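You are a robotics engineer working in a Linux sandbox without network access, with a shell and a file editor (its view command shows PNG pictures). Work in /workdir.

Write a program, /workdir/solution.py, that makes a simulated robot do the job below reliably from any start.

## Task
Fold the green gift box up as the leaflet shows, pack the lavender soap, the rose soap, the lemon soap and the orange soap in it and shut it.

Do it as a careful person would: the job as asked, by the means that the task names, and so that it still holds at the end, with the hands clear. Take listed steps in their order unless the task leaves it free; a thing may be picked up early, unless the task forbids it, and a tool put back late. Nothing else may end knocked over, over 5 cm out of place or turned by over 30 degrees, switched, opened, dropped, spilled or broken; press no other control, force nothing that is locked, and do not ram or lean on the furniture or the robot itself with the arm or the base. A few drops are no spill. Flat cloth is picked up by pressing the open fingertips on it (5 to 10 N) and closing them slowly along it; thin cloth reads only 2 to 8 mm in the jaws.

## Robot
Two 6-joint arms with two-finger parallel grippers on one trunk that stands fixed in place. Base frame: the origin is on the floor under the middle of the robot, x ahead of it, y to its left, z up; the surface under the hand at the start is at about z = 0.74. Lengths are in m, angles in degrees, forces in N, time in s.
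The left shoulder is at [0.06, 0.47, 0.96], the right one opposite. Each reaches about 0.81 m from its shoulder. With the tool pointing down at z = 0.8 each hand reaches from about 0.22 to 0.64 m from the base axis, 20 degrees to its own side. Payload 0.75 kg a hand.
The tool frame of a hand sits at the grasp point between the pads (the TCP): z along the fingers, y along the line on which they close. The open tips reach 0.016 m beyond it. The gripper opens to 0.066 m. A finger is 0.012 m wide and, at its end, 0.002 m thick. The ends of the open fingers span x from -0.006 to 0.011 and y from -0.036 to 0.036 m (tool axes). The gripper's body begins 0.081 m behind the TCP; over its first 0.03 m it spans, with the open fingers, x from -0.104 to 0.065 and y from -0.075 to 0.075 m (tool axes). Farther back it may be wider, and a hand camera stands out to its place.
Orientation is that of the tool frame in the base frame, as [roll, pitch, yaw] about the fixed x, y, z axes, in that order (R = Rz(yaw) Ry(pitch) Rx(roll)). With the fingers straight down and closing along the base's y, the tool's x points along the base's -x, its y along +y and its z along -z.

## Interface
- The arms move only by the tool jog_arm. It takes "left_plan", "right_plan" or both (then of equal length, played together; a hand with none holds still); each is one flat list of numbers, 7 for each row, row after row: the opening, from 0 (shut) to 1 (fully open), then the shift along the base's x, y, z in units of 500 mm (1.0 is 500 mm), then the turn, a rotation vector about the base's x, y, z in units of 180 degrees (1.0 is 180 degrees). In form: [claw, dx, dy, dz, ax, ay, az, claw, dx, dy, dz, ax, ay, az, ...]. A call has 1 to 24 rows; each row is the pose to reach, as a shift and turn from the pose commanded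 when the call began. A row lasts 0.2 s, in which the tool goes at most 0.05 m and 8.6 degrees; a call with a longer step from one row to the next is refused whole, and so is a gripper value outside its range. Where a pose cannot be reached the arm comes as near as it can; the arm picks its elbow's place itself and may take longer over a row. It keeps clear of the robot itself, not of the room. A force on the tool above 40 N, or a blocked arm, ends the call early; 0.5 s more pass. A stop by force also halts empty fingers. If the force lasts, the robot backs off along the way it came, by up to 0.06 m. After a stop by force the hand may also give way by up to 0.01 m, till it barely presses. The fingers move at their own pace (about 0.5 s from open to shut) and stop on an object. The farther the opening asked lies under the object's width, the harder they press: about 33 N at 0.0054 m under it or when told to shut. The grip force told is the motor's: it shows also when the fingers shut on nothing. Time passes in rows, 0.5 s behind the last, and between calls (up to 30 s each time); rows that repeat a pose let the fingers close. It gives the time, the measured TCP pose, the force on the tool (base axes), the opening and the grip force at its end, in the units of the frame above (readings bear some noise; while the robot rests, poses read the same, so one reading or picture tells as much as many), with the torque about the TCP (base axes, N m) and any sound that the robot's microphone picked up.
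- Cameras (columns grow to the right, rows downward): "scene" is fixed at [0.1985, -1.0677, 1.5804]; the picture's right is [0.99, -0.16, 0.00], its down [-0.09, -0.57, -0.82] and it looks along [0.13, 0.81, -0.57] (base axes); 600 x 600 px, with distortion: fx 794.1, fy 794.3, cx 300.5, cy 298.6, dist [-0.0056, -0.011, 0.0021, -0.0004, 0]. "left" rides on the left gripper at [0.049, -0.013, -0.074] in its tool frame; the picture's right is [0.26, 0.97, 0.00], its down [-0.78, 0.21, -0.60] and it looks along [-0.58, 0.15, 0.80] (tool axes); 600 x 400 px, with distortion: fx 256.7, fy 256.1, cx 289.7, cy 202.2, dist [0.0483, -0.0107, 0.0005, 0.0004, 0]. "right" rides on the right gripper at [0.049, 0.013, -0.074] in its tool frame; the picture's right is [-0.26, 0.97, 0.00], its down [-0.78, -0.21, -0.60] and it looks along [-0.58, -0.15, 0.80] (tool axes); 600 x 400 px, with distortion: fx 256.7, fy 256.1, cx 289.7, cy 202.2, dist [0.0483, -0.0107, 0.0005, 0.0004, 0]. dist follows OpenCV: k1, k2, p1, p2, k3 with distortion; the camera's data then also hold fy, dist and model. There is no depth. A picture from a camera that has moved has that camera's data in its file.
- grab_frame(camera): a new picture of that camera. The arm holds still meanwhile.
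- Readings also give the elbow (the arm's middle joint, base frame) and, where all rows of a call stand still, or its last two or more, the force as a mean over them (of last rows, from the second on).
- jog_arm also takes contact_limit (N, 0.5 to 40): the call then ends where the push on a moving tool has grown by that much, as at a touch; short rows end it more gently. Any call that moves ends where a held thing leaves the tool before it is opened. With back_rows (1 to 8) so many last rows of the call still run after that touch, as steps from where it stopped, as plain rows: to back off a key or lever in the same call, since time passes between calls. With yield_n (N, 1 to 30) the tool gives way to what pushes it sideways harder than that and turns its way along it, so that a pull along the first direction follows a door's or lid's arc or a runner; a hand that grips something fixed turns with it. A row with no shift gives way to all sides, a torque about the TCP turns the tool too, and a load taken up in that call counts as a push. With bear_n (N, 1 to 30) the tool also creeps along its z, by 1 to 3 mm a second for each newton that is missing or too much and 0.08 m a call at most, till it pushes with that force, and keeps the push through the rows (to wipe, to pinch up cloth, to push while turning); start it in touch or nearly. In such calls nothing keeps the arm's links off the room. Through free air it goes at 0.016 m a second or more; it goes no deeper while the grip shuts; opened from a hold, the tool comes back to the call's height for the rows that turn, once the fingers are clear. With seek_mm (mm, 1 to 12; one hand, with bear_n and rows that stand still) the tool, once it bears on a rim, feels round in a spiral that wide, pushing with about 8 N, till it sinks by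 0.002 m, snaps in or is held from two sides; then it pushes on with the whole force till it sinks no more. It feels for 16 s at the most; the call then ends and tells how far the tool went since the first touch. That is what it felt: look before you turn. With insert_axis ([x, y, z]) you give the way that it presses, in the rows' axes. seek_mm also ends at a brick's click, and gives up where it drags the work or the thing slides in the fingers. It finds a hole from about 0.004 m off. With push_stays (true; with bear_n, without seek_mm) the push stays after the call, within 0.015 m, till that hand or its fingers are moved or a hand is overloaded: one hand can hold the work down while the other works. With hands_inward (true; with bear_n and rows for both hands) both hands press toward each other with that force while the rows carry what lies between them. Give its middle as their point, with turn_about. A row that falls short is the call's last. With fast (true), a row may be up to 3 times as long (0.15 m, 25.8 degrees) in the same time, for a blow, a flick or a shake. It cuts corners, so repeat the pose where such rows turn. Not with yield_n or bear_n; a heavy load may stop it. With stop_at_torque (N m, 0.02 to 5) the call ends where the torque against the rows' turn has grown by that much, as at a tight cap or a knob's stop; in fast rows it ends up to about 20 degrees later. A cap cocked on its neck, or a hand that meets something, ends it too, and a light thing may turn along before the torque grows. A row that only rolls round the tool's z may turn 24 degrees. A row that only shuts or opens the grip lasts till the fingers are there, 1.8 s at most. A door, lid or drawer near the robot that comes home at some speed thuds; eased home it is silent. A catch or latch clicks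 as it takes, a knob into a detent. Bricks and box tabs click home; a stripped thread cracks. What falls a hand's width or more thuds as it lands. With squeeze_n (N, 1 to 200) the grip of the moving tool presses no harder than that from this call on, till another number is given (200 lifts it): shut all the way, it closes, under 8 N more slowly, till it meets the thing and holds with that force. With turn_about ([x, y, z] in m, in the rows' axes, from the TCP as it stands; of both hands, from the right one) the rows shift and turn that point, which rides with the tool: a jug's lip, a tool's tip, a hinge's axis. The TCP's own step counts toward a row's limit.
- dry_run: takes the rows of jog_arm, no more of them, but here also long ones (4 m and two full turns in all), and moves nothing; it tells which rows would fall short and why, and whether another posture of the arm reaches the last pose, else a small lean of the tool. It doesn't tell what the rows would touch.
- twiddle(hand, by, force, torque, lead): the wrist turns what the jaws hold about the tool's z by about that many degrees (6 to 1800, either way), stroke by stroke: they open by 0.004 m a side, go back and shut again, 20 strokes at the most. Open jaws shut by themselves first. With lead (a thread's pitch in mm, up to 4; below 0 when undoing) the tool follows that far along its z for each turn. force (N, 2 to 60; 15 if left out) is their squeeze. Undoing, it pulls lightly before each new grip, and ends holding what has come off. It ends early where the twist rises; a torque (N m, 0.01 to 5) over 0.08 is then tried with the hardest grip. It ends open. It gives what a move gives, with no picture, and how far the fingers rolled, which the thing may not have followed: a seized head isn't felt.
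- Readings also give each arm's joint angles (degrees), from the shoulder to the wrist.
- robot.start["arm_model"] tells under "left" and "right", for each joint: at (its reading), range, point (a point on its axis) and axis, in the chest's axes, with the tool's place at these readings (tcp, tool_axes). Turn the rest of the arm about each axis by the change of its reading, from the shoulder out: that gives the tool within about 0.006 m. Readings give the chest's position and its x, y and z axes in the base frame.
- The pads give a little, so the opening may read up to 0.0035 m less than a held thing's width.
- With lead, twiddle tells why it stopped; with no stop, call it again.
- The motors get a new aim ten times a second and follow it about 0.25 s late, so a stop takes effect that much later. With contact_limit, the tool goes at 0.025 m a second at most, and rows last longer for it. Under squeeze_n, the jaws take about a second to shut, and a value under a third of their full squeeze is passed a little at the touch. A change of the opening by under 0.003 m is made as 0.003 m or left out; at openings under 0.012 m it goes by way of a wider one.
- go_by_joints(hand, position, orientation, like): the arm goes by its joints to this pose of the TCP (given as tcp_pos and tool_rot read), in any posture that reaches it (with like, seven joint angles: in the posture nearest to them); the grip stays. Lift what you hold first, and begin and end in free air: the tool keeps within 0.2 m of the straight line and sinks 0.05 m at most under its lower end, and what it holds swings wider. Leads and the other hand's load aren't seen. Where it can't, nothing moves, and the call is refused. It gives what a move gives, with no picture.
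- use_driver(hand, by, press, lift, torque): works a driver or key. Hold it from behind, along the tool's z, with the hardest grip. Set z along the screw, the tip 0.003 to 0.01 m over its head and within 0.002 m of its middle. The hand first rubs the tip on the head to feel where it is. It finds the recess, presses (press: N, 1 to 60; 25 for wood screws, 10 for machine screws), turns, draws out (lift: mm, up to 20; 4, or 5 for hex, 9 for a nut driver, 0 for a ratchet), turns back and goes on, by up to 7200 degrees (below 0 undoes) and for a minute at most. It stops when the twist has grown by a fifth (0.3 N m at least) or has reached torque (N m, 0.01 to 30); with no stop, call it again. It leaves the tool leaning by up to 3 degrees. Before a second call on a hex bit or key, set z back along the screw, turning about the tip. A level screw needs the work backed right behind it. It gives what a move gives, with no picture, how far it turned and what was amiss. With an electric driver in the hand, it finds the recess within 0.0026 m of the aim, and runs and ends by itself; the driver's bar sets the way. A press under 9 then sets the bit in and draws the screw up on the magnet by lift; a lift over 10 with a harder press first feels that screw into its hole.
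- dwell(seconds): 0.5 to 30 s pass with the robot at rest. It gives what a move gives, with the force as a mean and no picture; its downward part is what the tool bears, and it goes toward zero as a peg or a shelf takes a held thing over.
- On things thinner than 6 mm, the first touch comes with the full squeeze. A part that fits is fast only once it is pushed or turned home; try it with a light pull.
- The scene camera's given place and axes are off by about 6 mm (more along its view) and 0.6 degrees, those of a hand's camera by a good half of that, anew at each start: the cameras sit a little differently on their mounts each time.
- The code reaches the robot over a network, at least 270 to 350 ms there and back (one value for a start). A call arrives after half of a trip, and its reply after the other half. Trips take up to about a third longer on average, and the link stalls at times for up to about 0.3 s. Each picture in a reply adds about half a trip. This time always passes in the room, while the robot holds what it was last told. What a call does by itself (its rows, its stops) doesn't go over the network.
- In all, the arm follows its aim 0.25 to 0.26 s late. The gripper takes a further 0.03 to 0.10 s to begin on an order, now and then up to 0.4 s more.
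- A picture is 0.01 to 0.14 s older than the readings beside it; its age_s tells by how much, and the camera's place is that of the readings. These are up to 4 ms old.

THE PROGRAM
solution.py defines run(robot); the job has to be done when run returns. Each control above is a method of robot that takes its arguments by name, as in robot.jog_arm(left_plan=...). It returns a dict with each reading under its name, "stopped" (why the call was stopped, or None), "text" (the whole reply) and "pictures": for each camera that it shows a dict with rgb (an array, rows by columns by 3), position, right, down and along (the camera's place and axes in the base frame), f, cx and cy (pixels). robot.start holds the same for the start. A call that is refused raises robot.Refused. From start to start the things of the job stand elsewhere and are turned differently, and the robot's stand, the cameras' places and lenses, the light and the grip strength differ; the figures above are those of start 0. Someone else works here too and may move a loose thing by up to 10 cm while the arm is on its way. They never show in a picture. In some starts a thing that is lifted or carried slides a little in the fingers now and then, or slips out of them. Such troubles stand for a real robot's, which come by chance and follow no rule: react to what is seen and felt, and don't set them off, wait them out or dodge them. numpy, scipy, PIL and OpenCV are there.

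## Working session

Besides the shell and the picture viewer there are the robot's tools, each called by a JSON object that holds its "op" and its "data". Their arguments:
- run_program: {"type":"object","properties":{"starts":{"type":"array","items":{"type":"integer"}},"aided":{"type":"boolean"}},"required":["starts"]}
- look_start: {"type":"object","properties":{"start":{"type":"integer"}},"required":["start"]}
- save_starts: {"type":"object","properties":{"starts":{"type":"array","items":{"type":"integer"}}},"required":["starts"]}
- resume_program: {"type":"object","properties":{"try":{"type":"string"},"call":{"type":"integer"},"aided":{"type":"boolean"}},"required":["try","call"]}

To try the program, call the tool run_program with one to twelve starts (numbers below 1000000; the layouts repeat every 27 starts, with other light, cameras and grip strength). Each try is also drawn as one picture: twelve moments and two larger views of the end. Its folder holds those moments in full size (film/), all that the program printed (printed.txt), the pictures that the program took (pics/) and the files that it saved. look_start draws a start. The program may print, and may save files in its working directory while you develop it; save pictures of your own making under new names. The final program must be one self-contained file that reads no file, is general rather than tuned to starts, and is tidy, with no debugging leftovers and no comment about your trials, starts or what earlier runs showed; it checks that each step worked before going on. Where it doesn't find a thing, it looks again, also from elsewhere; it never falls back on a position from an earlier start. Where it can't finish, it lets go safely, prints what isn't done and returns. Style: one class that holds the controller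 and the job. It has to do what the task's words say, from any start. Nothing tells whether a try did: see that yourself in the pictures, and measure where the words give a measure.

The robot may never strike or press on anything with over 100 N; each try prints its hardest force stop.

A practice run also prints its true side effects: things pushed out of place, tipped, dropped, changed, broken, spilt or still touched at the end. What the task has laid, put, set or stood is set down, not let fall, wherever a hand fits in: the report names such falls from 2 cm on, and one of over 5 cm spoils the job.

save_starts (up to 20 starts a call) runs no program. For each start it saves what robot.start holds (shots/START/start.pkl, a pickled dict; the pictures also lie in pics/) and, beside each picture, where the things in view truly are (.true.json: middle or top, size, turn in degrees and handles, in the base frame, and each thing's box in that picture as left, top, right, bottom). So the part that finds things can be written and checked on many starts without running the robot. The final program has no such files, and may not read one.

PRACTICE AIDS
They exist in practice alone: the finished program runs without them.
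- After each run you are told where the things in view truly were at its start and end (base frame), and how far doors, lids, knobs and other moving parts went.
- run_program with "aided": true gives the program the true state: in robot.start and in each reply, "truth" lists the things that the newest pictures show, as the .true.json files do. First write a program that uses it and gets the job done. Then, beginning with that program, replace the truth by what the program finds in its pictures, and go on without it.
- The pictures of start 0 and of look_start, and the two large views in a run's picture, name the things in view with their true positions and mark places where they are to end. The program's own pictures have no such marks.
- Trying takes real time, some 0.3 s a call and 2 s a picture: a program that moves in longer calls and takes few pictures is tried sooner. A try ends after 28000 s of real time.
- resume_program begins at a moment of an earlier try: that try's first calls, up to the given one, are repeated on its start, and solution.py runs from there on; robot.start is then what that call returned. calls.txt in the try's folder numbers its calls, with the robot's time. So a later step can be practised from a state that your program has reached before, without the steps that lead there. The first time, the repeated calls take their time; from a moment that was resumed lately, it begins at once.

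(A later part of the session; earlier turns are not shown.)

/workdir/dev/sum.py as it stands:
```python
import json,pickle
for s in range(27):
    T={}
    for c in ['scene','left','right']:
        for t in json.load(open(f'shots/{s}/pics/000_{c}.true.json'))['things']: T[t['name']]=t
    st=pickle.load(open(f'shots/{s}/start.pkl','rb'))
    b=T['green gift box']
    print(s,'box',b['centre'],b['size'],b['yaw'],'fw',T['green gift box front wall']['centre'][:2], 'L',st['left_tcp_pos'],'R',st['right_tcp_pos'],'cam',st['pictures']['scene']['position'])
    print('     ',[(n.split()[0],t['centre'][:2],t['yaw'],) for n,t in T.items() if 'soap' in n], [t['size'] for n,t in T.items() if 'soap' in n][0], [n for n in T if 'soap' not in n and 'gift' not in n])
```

```bash
cd /workdir; ls dev runs; cat dev/motion.py
```

```text
dev:
P.npy
a1.py
a2.py
a3.py
ba.py
base.py
cal.json
e1.py
e2.py
e3.py
e4.py
flat.py
half.json
id.py
id2.py
k.py
kin.py
last.sh
m0.png
m1.png
m2.png
mont.py
motion.py
sum.py
true_pose.json
util.py
v.png
x.py
x1.py
xb.py

runs:
003_start24
004_start0
004_start4
004_start7
005_start0
006_start7
007_start7
008_start7
009_start7
010_start7
011_start7
012_start7
013_start7
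014_start7
015_start7
016_start7
017_start7
018_start7
019_start7
020_start7
021_start7
022_start22
022_start7
023_start7
import cv2
import numpy as np
from scipy import ndimage
from scipy.spatial.transform import Rotation

HANDS = ("left", "right")
JOINTS = [0, 1, 3, 4, 5, 6]
TABLE = 740.0
OPEN = 66.0
DOWN = np.diag([-1.0, 1.0, -1.0])


def rot(vector):
    """Rotation matrix of a rotation vector in radians."""
    return cv2.Rodrigues(np.asarray(vector, float))[0]


def log(matrix):
    """Rotation vector, in radians, of a rotation matrix."""
    return Rotation.from_matrix(matrix).as_rotvec()


def yawed(degrees):
    return rot([0, 0, np.radians(degrees)])


class Motion:
    def __init__(self, robot):
        self.robot = robot
        self.reading = robot.start
        self.chain, self.aim, self.bias, self.push = {}, {}, {}, {}
        self.opening, self.goal = {}, {}
        for hand in HANDS:
            model = robot.start["arm_model"][hand]
            chest = np.array([0, 0, 960.0])
            axes = np.array(model["axis"])[JOINTS]
            self.chain[hand] = dict(
                zero=np.radians(np.array(model["at"])[JOINTS]),
                points=np.array(model["point"])[JOINTS] * 1000 + chest,
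                axes=axes / np.linalg.norm(axes, axis=1)[:, None],
                tcp=np.array(model["tcp"]) * 1000 + chest,
                frame=rot(log(np.array(model["tool_axes"]).T)),
                limits=np.radians(np.array(model["range"])[JOINTS]))
            self.bias[hand] = np.zeros(6)
            self.load = {hand: 0.0 for hand in HANDS}
            self.aim[hand] = self.joints(hand)
            self.goal[hand] = self.joints(hand)
            self.push[hand] = np.zeros(6)
            self.opening[hand] = robot.start[hand + "_width"] * 1000
        self.offset = {hand: np.zeros(6) for hand in HANDS}
        self.calls = 0

    # ---- kinematics
    def forward(self, hand, q):
        """TCP, tool axes and Jacobian of an arm at the joint angles q."""
        chain = self.chain[hand]
        frame, shift, axes, points = np.eye(3), np.zeros(3), [], []
        for axis, point, angle in zip(chain["axes"], chain["points"], q - chain["zero"]):
            axes.append(frame @ axis)
            points.append(frame @ point + shift)
            turn = rot(axis * angle)
            shift = shift + frame @ (point - turn @ point)
            frame = frame @ turn
        tcp = frame @ chain["tcp"] + shift
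        axes = np.array(axes)
        return tcp, frame @ chain["frame"], np.vstack([np.cross(axes, tcp - points).T, axes.T])

    def inverse(self, hand, tcp, frame, q):
        """Joint angles near q that give a pose, or None."""
        limits = self.chain[hand]["limits"]
        weight = np.array([1, 1, 1, 200, 200, 200.0])
        for _ in range(40):
            at, axes, jacobian = self.forward(hand, q)
            error = np.r_[tcp - at, log(frame @ axes.T)] * weight
            if np.abs(error).max() < 0.01:
                return q
            jacobian = jacobian * weight[:, None]
            step = np.linalg.solve(jacobian.T @ jacobian + np.eye(6), jacobian.T @ error)
            q = np.clip(q + step * min(1, 0.3 / np.abs(step).max()), *limits.T)
        return None

    def joints(self, hand):
        return np.radians(np.array(self.reading[hand + "_joint angles"])[JOINTS])

    def tool(self, hand):
        """Where a hand truly is: TCP and axes."""
        return self.forward(hand, self.joints(hand) + self.offset[hand])[:2]

    def target(self, hand):
        return self.forward(hand, self.goal[hand] + self.offset[hand])[:2]

    def trace(self, hand, way, pace):
        """Joint readings and openings, row by row, along straight legs through the given poses."""
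        q, opening, rows = self.goal[hand] + self.offset[hand], self.opening[hand], []
        tcp, frame, _ = self.forward(hand, q)
        for to, axes, width in way:
            turn = log(axes @ frame.T)
            count = int(np.ceil(max(np.linalg.norm(to - tcp) / pace, np.degrees(np.linalg.norm(turn)) / min(6, pace / 3), 1e-3)))
            for k in np.arange(1, count + 1) / count:
                q = self.inverse(hand, tcp + k * (to - tcp), rot(k * turn) @ frame, q)
                if q is None:
                    raise RuntimeError(f"the {hand} hand does not reach {to.round()}")
                rows.append((q - self.offset[hand], opening + k * (width - opening)))
            tcp, frame, opening = to, axes, width
        return rows

    def move(self, ways, pace=22.0, free=True, **options):
        plans = {hand: self.trace(hand, way, pace) for hand, way in ways.items()}
        count = max(len(rows) for rows in plans.values())
        steps = []
        last = {hand: (self.aim[hand], self.opening[hand]) for hand in plans}
        for k in range(count):
            step = {hand: self.lead(hand, *rows[min(k, len(rows) - 1)]) for hand, rows in plans.items()}
            parts = 1
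            for hand in plans:
                (a, axes, _), (b, turned, _) = self.forward(hand, last[hand][0]), self.forward(hand, step[hand][0])
                parts = max(parts, np.linalg.norm(b - a) / 45, np.degrees(np.linalg.norm(log(turned @ axes.T))) / 7.5)
            parts = int(np.ceil(parts))
            for share in np.arange(1, parts + 1) / parts:
                steps.append({hand: [a + share * (b - a) for a, b in zip(last[hand], step[hand])] for hand in plans})
            last = step
        for first in range(0, len(steps), 24):
            self.play(steps[first:first + 24], options)
        for hand in plans:
            if free is True or free == hand:
                self.learn(hand)

    def slack(self, hand, q):
        """How far each joint sags under the arm's weight, and how far friction lets it trail."""
        _, axes, jacobian = self.forward(hand, q)
        lever = (np.cross(jacobian[3:].T, 130 * axes[:, 2])[:, 2] - jacobian[2]) / 1000
        sag = np.array([0, -0.2, 0.35, -0.03, 0.03, 0]) + lever * [0, 3.4, 0, 6.3, 4, 0]
        band = np.array([0.18, 0.33, 0.45, 0.17, 0.26, 0.17])
        band[1] += 1.9 * abs(lever[1] + self.load[hand] * jacobian[2, 1] / 25000)
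        return np.radians(sag) + self.bias[hand], np.radians(band)

    def lead(self, hand, goal, opening):
        """The aim that takes the joints to a goal against their friction."""
        self.push[hand] = np.clip(self.push[hand] + (goal - self.goal[hand]) / np.radians(0.15), -1, 1)
        self.goal[hand], self.opening[hand] = goal, opening
        sag, band = self.slack(hand, goal)
        return goal - sag + band * self.push[hand], opening

    def anchor(self, hand, tcp, frame):
        """Goes to a pose by the joints; the commanded pose is exactly known from then on."""
        angles = Rotation.from_matrix(frame).as_euler("xyz", degrees=True)
        self.reading = self.robot.go_by_joints(hand=hand, position=(tcp / 1000).tolist(), orientation=angles.tolist())
        self.aim[hand] = self.inverse(hand, tcp, frame, self.joints(hand))
        self.goal[hand], self.push[hand] = self.joints(hand), np.zeros(6)

    def play(self, steps, options):
        arguments = {}
        for hand in steps[0]:
            tcp, frame, _ = self.forward(hand, self.aim[hand])
            flat = []
            for step in steps:
                self.aim[hand], opening = step[hand]
                to, axes, _ = self.forward(hand, self.aim[hand])
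                flat += [min(max(opening / OPEN, 0), 1), *((to - tcp) / 500), *(log(axes @ frame.T) / np.pi)]
            arguments[hand + "_plan"] = [float(v) for v in flat]
        self.reading = self.robot.jog_arm(**arguments, **options)
        self.calls += 1
        if self.reading["stopped"] or "short" in self.reading["text"]:
            print("STOP", self.reading["stopped"], [l for l in self.reading["text"].split("\n") if "short" in l])

            for hand in steps[0]:
                self.aim[hand], self.goal[hand], self.push[hand] = self.joints(hand), self.joints(hand), np.zeros(6)

    def learn(self, hand):
        self.bias[hand] += 0.2 * (self.joints(hand) - self.goal[hand]) * (np.abs(self.push[hand]) == 1)
```

```bash
cd /workdir; cat dev/xb.py; cat dev/x.py; cat dev/last.sh; tail -60 runs/019_start7/solution.py; python3 dev/sum.py
```

```text
import json,builtins
def print(*a): builtins.print(*a,file=open('log.txt','a'))
np.set_printoptions(precision=1,suppress=True,linewidth=200)
class X(Motion):
    def setup(s):
        s.offset={'left':np.radians([.3,1.1,-1.3,-2.8,2.2,-.5]),'right':np.radians([.2,-.2,.5,.8,-1.2,-1.2])}
        s.tr()
    def tr(s,pr=None):
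        T={t['name'][15:]:t for t in s.reading['truth'] if 'gift' in t['name']}
        if '' in T: s.c=np.r_[np.array(T['']['centre'][:2])*1000,740]; s.yaw=T['']['yaw']
        if pr is not None: print(pr,'box',T.get('',{}).get('centre'),s.yaw,T.get('',{}).get('tilt'),{k:t['now'] for k,t in T.items() if t.get('now') and abs(t['now'])>.5})
    def P(s,uvw,turn=0,lean=(0,0),w=0,finger=0):
        R=yawed(s.yaw)@rot(np.radians([-lean[1],lean[0],0]))@yawed(turn)@DOWN
        return s.c+yawed(s.yaw)@np.array(uvw,float)-R@np.array([3.5,finger*w/2,16]),R,w
    def show(s,h,tag='',finger=0):
        p,R=s.tool(h); g,Rg=s.target(h); o=np.array([3.5,finger*s.reading[h+'_width']*500,16]); Y=yawed(s.yaw).T
        print(tag,h,'#',s.calls,'tip',Y@(p+R@o-s.c),'err',Y@(p+R@o-g-Rg@o),'F',Y@s.reading[h+'_wrist_force'],'q',np.degrees(s.joints(h)).round().astype(int),'w',s.reading[h+'_width'])
def warm(s,a,b):
    for h in HANDS:
        p=s.forward(h,s.joints(h))[0]; s.anchor(h,p+[0,20*(h=='left'),20],DOWN)
    s.move({'left':[a],'right':[b]})
def ang(s,n): return {t['name'][15:]:t for t in s.reading['truth']}[n]['now']
def run(robot):
    s=X(robot); s.setup()
    h='right'
    R=lambda z,r,w,c=None:s.P((73+du,-20,z),90,(-r,dp),w,1)[:2]+(c or w,)
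    du=dp=0
    warm(s,s.P((-150,150,200),0,(0,0),66),R(100,0,66))
    rng=np.random.default_rng(1)
    tq=lambda:(yawed(s.yaw).T@s.reading[h+'_ft_torque'])[1]
    g=lambda:(round(s.reading[h+'_width']*1000,1),round(s.reading[h+'_gripper_force']),ang(s,'right side'),round(tq()-t0,2))
    for k in range(6):
        s.tr(''); s.load[h]=0
        du,dp=rng.uniform(-1,1,2)*[2,2]
        r=-5.5
        for z in (25,12):
            s.move({h:[R(z,r,66)]})
        s.show(h,'hover',1)
        t0=tq(); z=-8; o=[]; s.load[h]=14
        s.move({h:[R(z,r,66)]},free=False); o.append(g())
        s.move({h:[R(z,r,64,45)]*3},free=False,squeeze_n=7); o.append(g())
        z=-11
        s.move({h:[R(z,rr,62,45) for rr in np.arange(r,0.1,.25)]},free=False); o.append(g())
        for rr in (3,6,9):
            s.move({h:[R(z,rr,59,45)]},free=False,pace=6); o.append((rr,g()))
        print(o)
        s.move({h:[R(z,0,66)]},free=False); s.load[h]=0; s.move({h:[R(20,0,66)]},free=False)
    s.tr(); s.move({h:[R(5,3,66)]}); t0=tq()
    for k in range(2):
        s.move({h:[R(5,3,66)]*10},free=False,bear_n=12); print(g(),[l for l in s.reading['text'].split('\n') if not l.startswith(('left','right_','chest'))]); s.show(h,'',1)
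    s.move({h:[R(40,3,66)]},free=False);  s.show(h,'',1)
cd /workdir; d=$(ls -d runs/* | tail -1); echo $d; cut -c1-${1:-260} $d/log.txt
                    cov = cov - np.outer(gain, h @ cov)
                self.band_cov[hand][j] = cov
import json,builtins
def print(*a): builtins.print(*a,file=open('log.txt','a'))
np.set_printoptions(precision=1,suppress=True,linewidth=200)
class X(Motion):
    def setup(s):
        s.offset={'left':np.radians([.3,1.1,-1.3,-2.8,2.2,-.5]),'right':np.radians([.2,-.2,.5,.8,-1.2,-1.2])}
        s.tr()
    def tr(s,pr=None):
        T={t['name'][15:]:t for t in s.reading['truth'] if 'gift' in t['name']}
        if '' in T: s.c=np.r_[np.array(T['']['centre'][:2])*1000,740]; s.yaw=T['']['yaw']
        if pr is not None: print(pr,'box',T.get('',{}).get('centre'),s.yaw,T.get('',{}).get('tilt'),{k:t['now'] for k,t in T.items() if t.get('now') and abs(t['now'])>.5})
    def P(s,uvw,turn=0,lean=(0,0),w=0,finger=0):
        R=yawed(s.yaw)@rot(np.radians([-lean[1],lean[0],0]))@yawed(turn)@DOWN
        return s.c+yawed(s.yaw)@np.array(uvw,float)-R@np.array([3.5,finger*w/2,16]),R,w
    def show(s,h,tag='',finger=0):
        p,R=s.tool(h); g,Rg=s.target(h); o=np.array([3.5,finger*s.reading[h+'_width']*500,16]); Y=yawed(s.yaw).T
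        print(tag,h,'#',s.calls,'tip',Y@(p+R@o-s.c),'err',Y@(p+R@o-g-Rg@o),'F',Y@s.reading[h+'_wrist_force'],'q',np.degrees(s.joints(h)).round().astype(int),'w',s.reading[h+'_width'])
def warm(s,a,b):
    for k in range(4):
        d=np.array([15,15,-20.])*(-1)**k*-1
        s.move({'left':[(a[0]+d*[1,-1,1],rot(np.ones(3)*.04*(-1)**k)@a[1],a[2])],'right':[(b[0]+d,rot(np.ones(3)*.04*(-1)**k)@b[1],b[2])]})
    print(np.degrees(s.band['left']).round(2).tolist(),np.degrees(s.band['right']).round(2).tolist())
def ang(s,n): return {t['name'][15:]:t for t in s.reading['truth']}[n]['now']
_play=Motion.play
def play(s,plans,free,options):
    _play(s,plans,free,options)
    with open('k.txt','a') as f:
        for h in HANDS: f.write(json.dumps(dict(h=h,free=free,aim=s.aim[h].tolist(),goal=s.goal[h].tolist(),q=s.joints(h).tolist(),F=list(s.reading[h+'_wrist_force']),T=list(s.reading[h+'_ft_torque']),J=s.forward(h,s.joints(h))[2].tolist(),push=s.push[h].tolist()))+'\n')
Motion.play=play
def run(robot):
    s=X(robot); s.setup()
    H=lambda u,z:s.P((u,5,z),0,(-18,18),50)
    v=-10
    R=lambda u,z,l=6:s.P((u,v,z),90,(l,0),66,-1)
    warm(s,H(-70,100),R(145,100))
    for z in (40,14,0):
        s.move({'left':[H(-65,z)]},free=z>5)
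    s.show('left'); s.tr('held')
    for u,z in ((145,30),(143,8),(138,0)):
        s.move({'right':[R(u,z)]},free=z>3)
    s.move({'right':[R(125,-1)]},free=False); s.show('right','',-1); s.tr('   '); s.tr=lambda t,c=s.c,y=s.yaw,f=s.tr:(f(t),setattr(s,'c',c),setattr(s,'yaw',y))
    A=lambda a,r:(86.5+r*np.cos(np.radians(a)),48.5*np.sin(np.radians(a))-(48.5-r)*.42*np.sin(np.radians(a))-1)
    for a in (0,8,16,22,28,34,40,46):
        s.move({'right':[R(*A(a,20),6+a/3)],'left':[H(-48,0)]},free=False); s.show('right',a,-1); s.tr('   ')
    for way in (((140,-2),(122,-2),(115,4),(108,10),(100,14)),((140,0),(120,2),(108,8),(100,14),(90,20),(80,22))):
        s.move({'right':[R(120,50,20),R(150,30,20),R(145,8,20)],'left':[H(-58,0)]},free=True); s.tr('off')
        for u,z in way:
            s.move({'right':[R(u,z,20)]},free=False); s.show('right',(u,z),-1); s.tr('   ')
    if ang(s,'right side')<50: return
    B=lambda b,r=30:R(86.5+r*np.cos(np.radians(b)),1.5+r*np.sin(np.radians(b)),10)
    back=lambda a:(s.move({'right':[B(b) for b in range(a,59,-15)]+[R(135,15,10)]},free=False),s.tr('back'))
    for n in (0,0,0,1,2,6,0):
        s.move({'right':[B(b) for b in range(60,196,15)]},free=False); s.tr('in')
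        for k in range(n): s.reading=robot.dwell(seconds=30)
        s.tr(f'held {n}')
        back(195)
    for k in range(4): s.reading=robot.dwell(seconds=30)
    s.tr('free')
0 box [0.378, 0.081, 0.741] [0.173, 0.153, 0.003] 4.0 fw [0.385, -0.019] L [0.3505, 0.047, 0.9933] R [0.4184, -0.4298, 1.0298] cam [ 0.1985 -1.0677  1.5804]
      [('lavender', [0.414, -0.27], 112.0), ('rose', [0.31, -0.249], 76.0), ('lemon', [0.398, -0.146], 37.0), ('orange', [0.524, -0.268], -22.0)] [0.06, 0.04, 0.018] []
1 box [0.327, 0.172, 0.741] [0.173, 0.153, 0.003] 20.0 fw [0.362, 0.078] L [0.3259, 0.1386, 1.0458] R [0.3636, -0.206, 1.0006] cam [0.3177 0.8884 1.3795]
      [('lavender', [0.333, -0.214], 130.0), ('rose', [0.499, -0.278], 152.0), ('lemon', [0.481, -0.097], -103.0), ('orange', [0.588, -0.169], -87.0)] [0.06, 0.04, 0.018] []
2 box [0.422, 0.197, 0.741] [0.173, 0.153, 0.003] 19.0 fw [0.455, 0.102] L [0.2738, 0.0953, 1.0621] R [0.3359, -0.1112, 0.9985] cam [-0.3267 -0.8914  2.0208]
      [('lavender', [0.315, -0.248], -19.0), ('rose', [0.321, -0.101], 124.0), ('lemon', [0.496, -0.046], 34.0), ('orange', [0.431, -0.212], 75.0)] [0.06, 0.04, 0.018] []
3 box [0.367, 0.095, 0.741] [0.173, 0.153, 0.003] -11.0 fw [0.347, -0.004] L [0.2896, -0.0078, 0.9444] R [0.3573, -0.3477, 1.0665] cam [0.363  0.7218 1.448 ]
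      [('lavender', [0.344, -0.185], 20.0), ('rose', [0.301, -0.284], 114.0), ('lemon', [0.482, -0.189], -23.0), ('orange', [0.436, -0.355], -120.0)] [0.06, 0.04, 0.018] []
4 box [0.311, 0.092, 0.741] [0.173, 0.153, 0.003] -1.0 fw [0.309, -0.009] L [0.2871, 0.0449, 1.0556] R [0.4227, -0.3313, 0.9949] cam [-0.0831 -0.1575  2.0763]
      [('lavender', [0.405, -0.182], 7.0), ('rose', [0.512, -0.066], -107.0), ('lemon', [0.541, -0.16], 129.0), ('orange', [0.47, -0.356], 43.0)] [0.06, 0.04, 0.018] []
5 box [0.38, 0.206, 0.741] [0.173, 0.153, 0.003] -3.0 fw [0.375, 0.105] L [0.3141, 0.1639, 1.0525] R [0.3411, -0.0951, 1.0063] cam [0.3166 0.8455 1.4259]
      [('lavender', [0.336, -0.124], 105.0), ('rose', [0.503, -0.165], -127.0), ('lemon', [0.514, 0.031], 11.0), ('orange', [0.521, -0.043], 28.0)] [0.06, 0.04, 0.018] []
6 box [0.349, 0.046, 0.741] [0.173, 0.153, 0.003] 38.0 fw [0.412, -0.033] L [0.3543, 0.0201, 0.9999] R [0.3261, -0.3376, 1.0222] cam [-0.0648  0.0096  2.1138]
      [('lavender', [0.301, -0.197], 104.0), ('rose', [0.305, -0.28], -36.0), ('lemon', [0.445, -0.238], -160.0), ('orange', [0.426, -0.342], -18.0)] [0.06, 0.04, 0.018] []
7 box [0.328, 0.01, 0.741] [0.173, 0.153, 0.003] -23.0 fw [0.288, -0.082] L [0.2893, 0.0016, 0.9443] R [0.3674, -0.4331, 1.0644] cam [-0.2386  0.581   1.7783]
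      [('lavender', [0.302, -0.336], -40.0), ('rose', [0.541, -0.19], -144.0), ('lemon', [0.372, -0.245], -47.0), ('orange', [0.435, -0.343], -50.0)] [0.06, 0.04, 0.018] []
8 box [0.382, 0.132, 0.741] [0.173, 0.153, 0.003] 34.0 fw [0.438, 0.048] L [0.2663, 0.1155, 1.0732] R [0.3106, -0.1711, 1.0608] cam [ 0.1138 -0.9491  1.5152]
      [('lavender', [0.357, -0.21], 30.0), ('rose', [0.268, -0.091], -81.0), ('lemon', [0.35, -0.103], -60.0), ('orange', [0.52, -0.073], -91.0)] [0.06, 0.04, 0.018] []
9 box [0.45, 0.244, 0.741] [0.173, 0.153, 0.003] 3.0 fw [0.456, 0.143] L [0.3596, 0.2132, 1.0614] R [0.2813, -0.0665, 0.946] cam [0.1058 0.8396 1.4344]
      [('lavender', [0.323, 0.008], 2.0), ('rose', [0.289, -0.096], 158.0), ('lemon', [0.449, -0.043], -118.0), ('orange', [0.428, -0.201], -9.0)] [0.06, 0.04, 0.018] []
10 box [0.328, 0.134, 0.741] [0.173, 0.153, 0.003] 17.0 fw [0.357, 0.038] L [0.34, 0.0995, 1.0132] R [0.3168, -0.1583, 1.0263] cam [ 0.0952 -0.4211  1.6084]
      [('lavender', [0.506, -0.202], 87.0), ('rose', [0.447, -0.109], 4.0), ('lemon', [0.379, -0.24], 135.0), ('orange', [0.32, -0.107], 136.0)] [0.06, 0.04, 0.018] []
11 box [0.364, 0.113, 0.741] [0.173, 0.153, 0.003] 29.0 fw [0.413, 0.024] L [0.2894, -0.0143, 0.9436] R [0.3069, -0.3181, 1.0669] cam [0.1946 0.8177 1.3667]
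      [('lavender', [0.396, -0.253], 30.0), ('rose', [0.315, -0.375], -179.0), ('lemon', [0.493, -0.221], 35.0), ('orange', [0.309, -0.295], 90.0)] [0.06, 0.04, 0.018] []
12 box [0.468, 0.154, 0.741] [0.173, 0.153, 0.003] 3.0 fw [0.474, 0.053] L [0.3393, 0.1013, 0.9964] R [0.4344, -0.3313, 0.9714] cam [0.4093 0.8469 1.4287]
      [('lavender', [0.336, -0.126], 48.0), ('rose', [0.551, -0.187], -180.0), ('lemon', [0.647, -0.263], 146.0), ('orange', [0.378, -0.258], 80.0)] [0.06, 0.04, 0.018] []
13 box [0.327, 0.121, 0.741] [0.173, 0.153, 0.003] 9.0 fw [0.342, 0.021] L [0.3912, 0.1481, 0.9813] R [0.3666, -0.2012, 1.0052] cam [0.2999 0.8676 1.3959]
      [('lavender', [0.442, -0.195], -93.0), ('rose', [0.434, -0.124], 5.0), ('lemon', [0.342, -0.164], 74.0), ('orange', [0.606, -0.077], 145.0)] [0.06, 0.04, 0.018] []
14 box [0.313, 0.241, 0.741] [0.173, 0.153, 0.003] 29.0 fw [0.362, 0.153] L [0.3747, 0.1853, 1.0031] R [0.2808, -0.0727, 1.0377] cam [0.1982 0.8833 1.467 ]
      [('lavender', [0.488, -0.031], -99.0), ('rose', [0.288, -0.115], 97.0), ('lemon', [0.39, -0.048], -96.0), ('orange', [0.47, -0.187], 144.0)] [0.06, 0.04, 0.018] []
15 box [0.291, 0.143, 0.741] [0.173, 0.153, 0.003] -9.0 fw [0.274, 0.044] L [0.3353, 0.1161, 1.0388] R [0.3652, -0.2036, 1.0445] cam [ 0.3502 -0.6683  1.3234]
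      [('lavender', [0.385, -0.17], -40.0), ('rose', [0.386, -0.099], 177.0), ('lemon', [0.484, -0.033], -113.0), ('orange', [0.499, -0.203], -103.0)] [0.06, 0.04, 0.018] []
16 box [0.438, 0.18, 0.741] [0.173, 0.153, 0.003] -21.0 fw [0.402, 0.086] L [0.3377, 0.1066, 0.9909] R [0.3696, -0.1956, 1.0049] cam [0.2514 0.8037 1.4503]
      [('lavender', [0.471, -0.239], 139.0), ('rose', [0.34, -0.115], -12.0), ('lemon', [0.265, -0.202], 87.0), ('orange', [0.548, -0.144], 100.0)] [0.06, 0.04, 0.018] []
17 box [0.343, 0.153, 0.741] [0.173, 0.153, 0.003] 16.0 fw [0.371, 0.056] L [0.3365, 0.11, 1.0098] R [0.3227, -0.1453, 1.0567] cam [0.0603 0.2481 1.7598]
      [('lavender', [0.57, -0.227], 78.0), ('rose', [0.465, -0.298], 157.0), ('lemon', [0.329, -0.119], 142.0), ('orange', [0.479, -0.059], -144.0)] [0.06, 0.04, 0.018] []
18 box [0.453, 0.118, 0.741] [0.173, 0.153, 0.003] 9.0 fw [0.469, 0.018] L [0.3446, 0.0812, 1.003] R [0.3907, -0.2281, 0.9713] cam [ 0.0732 -0.4773  1.548 ]
      [('rose', [0.299, -0.122], -92.0), ('lemon', [0.615, -0.182], 141.0), ('orange', [0.42, -0.221], 44.0)] [0.06, 0.04, 0.018] []
19 box [0.345, 0.166, 0.741] [0.173, 0.153, 0.003] -2.0 fw [0.341, 0.065] L [0.3149, 0.1612, 1.0433] R [0.3273, -0.1354, 1.0612] cam [ 0.3125 -0.6518  1.3414]
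      [('lavender', [0.536, 0.134], -84.0), ('rose', [0.415, -0.177], -42.0), ('lemon', [0.563, -0.061], -87.0), ('orange', [0.537, -0.212], -148.0)] [0.06, 0.04, 0.018] []
20 box [0.279, 0.219, 0.741] [0.173, 0.153, 0.003] -4.0 fw [0.272, 0.118] L [0.3614, 0.2106, 1.021] R [0.3297, -0.1285, 1.0103] cam [0.1932 0.9838 1.1806]
      [('lavender', [0.496, -0.033], -63.0), ('rose', [0.316, -0.212], -125.0), ('lemon', [0.279, -0.025], -15.0), ('orange', [0.407, -0.26], 47.0)] [0.06, 0.04, 0.018] ['leaflet']
21 box [0.459, 0.198, 0.741] [0.173, 0.153, 0.003] 32.0 fw [0.512, 0.112] L [0.3903, 0.1494, 0.9454] R [0.3793, -0.1753, 0.9842] cam [ 0.01   -0.2435  1.583 ]
      [('lavender', [0.346, -0.054], 102.0), ('rose', [0.456, -0.098], 118.0), ('lemon', [0.54, -0.14], -3.0), ('orange', [0.325, -0.143], 22.0)] [0.06, 0.04, 0.018] []
22 box [0.514, 0.227, 0.741] [0.173, 0.153, 0.003] -3.0 fw [0.508, 0.126] L [0.4172, 0.2322, 0.9691] R [0.3437, -0.0837, 0.9773] cam [0.1301 0.6023 1.6045]
      [('lavender', [0.501, -0.188], -61.0), ('rose', [0.345, 0.029], -26.0), ('lemon', [0.39, -0.074], -83.0), ('orange', [0.488, -0.074], 6.0)] [0.06, 0.04, 0.018] []
23 box [0.411, 0.093, 0.741] [0.173, 0.153, 0.003] 33.0 fw [0.466, 0.009] L [0.2892, -0.0004, 0.9444] R [0.4067, -0.3316, 1.0008] cam [-0.1346 -0.3346  1.5871]
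      [('lavender', [0.273, -0.101], -94.0), ('rose', [0.298, -0.339], 18.0), ('lemon', [0.325, -0.209], 40.0), ('orange', [0.457, -0.29], -12.0)] [0.06, 0.04, 0.018] []
24 box [0.361, 0.116, 0.741] [0.173, 0.153, 0.003] 0.0 fw [0.361, 0.015] L [0.3543, 0.0167, 1.0102] R [0.3858, -0.3144, 0.979] cam [-0.0047 -0.6604  1.956 ]
      [('lavender', [0.313, -0.154], -79.0), ('rose', [0.366, -0.28], -150.0), ('lemon', [0.471, -0.175], 2.0), ('orange', [0.49, -0.354], 103.0)] [0.06, 0.04, 0.018] ['leaflet']
25 box [0.397, 0.226, 0.741] [0.173, 0.153, 0.003] 30.0 fw [0.448, 0.14] L [0.3923, 0.2606, 1.03] R [0.3287, -0.1312, 1.045] cam [-0.1649 -0.6812  2.2632]
      [('lavender', [0.528, -0.045], -43.0), ('rose', [0.323, -0.023], 40.0), ('lemon', [0.379, -0.22], 122.0), ('orange', [0.424, -0.103], 96.0)] [0.06, 0.04, 0.018] []
26 box [0.277, 0.118, 0.741] [0.173, 0.153, 0.003] -23.0 fw [0.238, 0.025] L [0.3904, 0.1508, 0.9792] R [0.3125, -0.1674, 1.0453] cam [-0.5042  0.7707  2.1192]
      [('lavender', [0.579, -0.106], -163.0), ('rose', [0.371, -0.191], 23.0), ('lemon', [0.365, -0.102], 25.0), ('orange', [0.281, -0.127], -74.0)] [0.06, 0.04, 0.018] ['leaflet']
```

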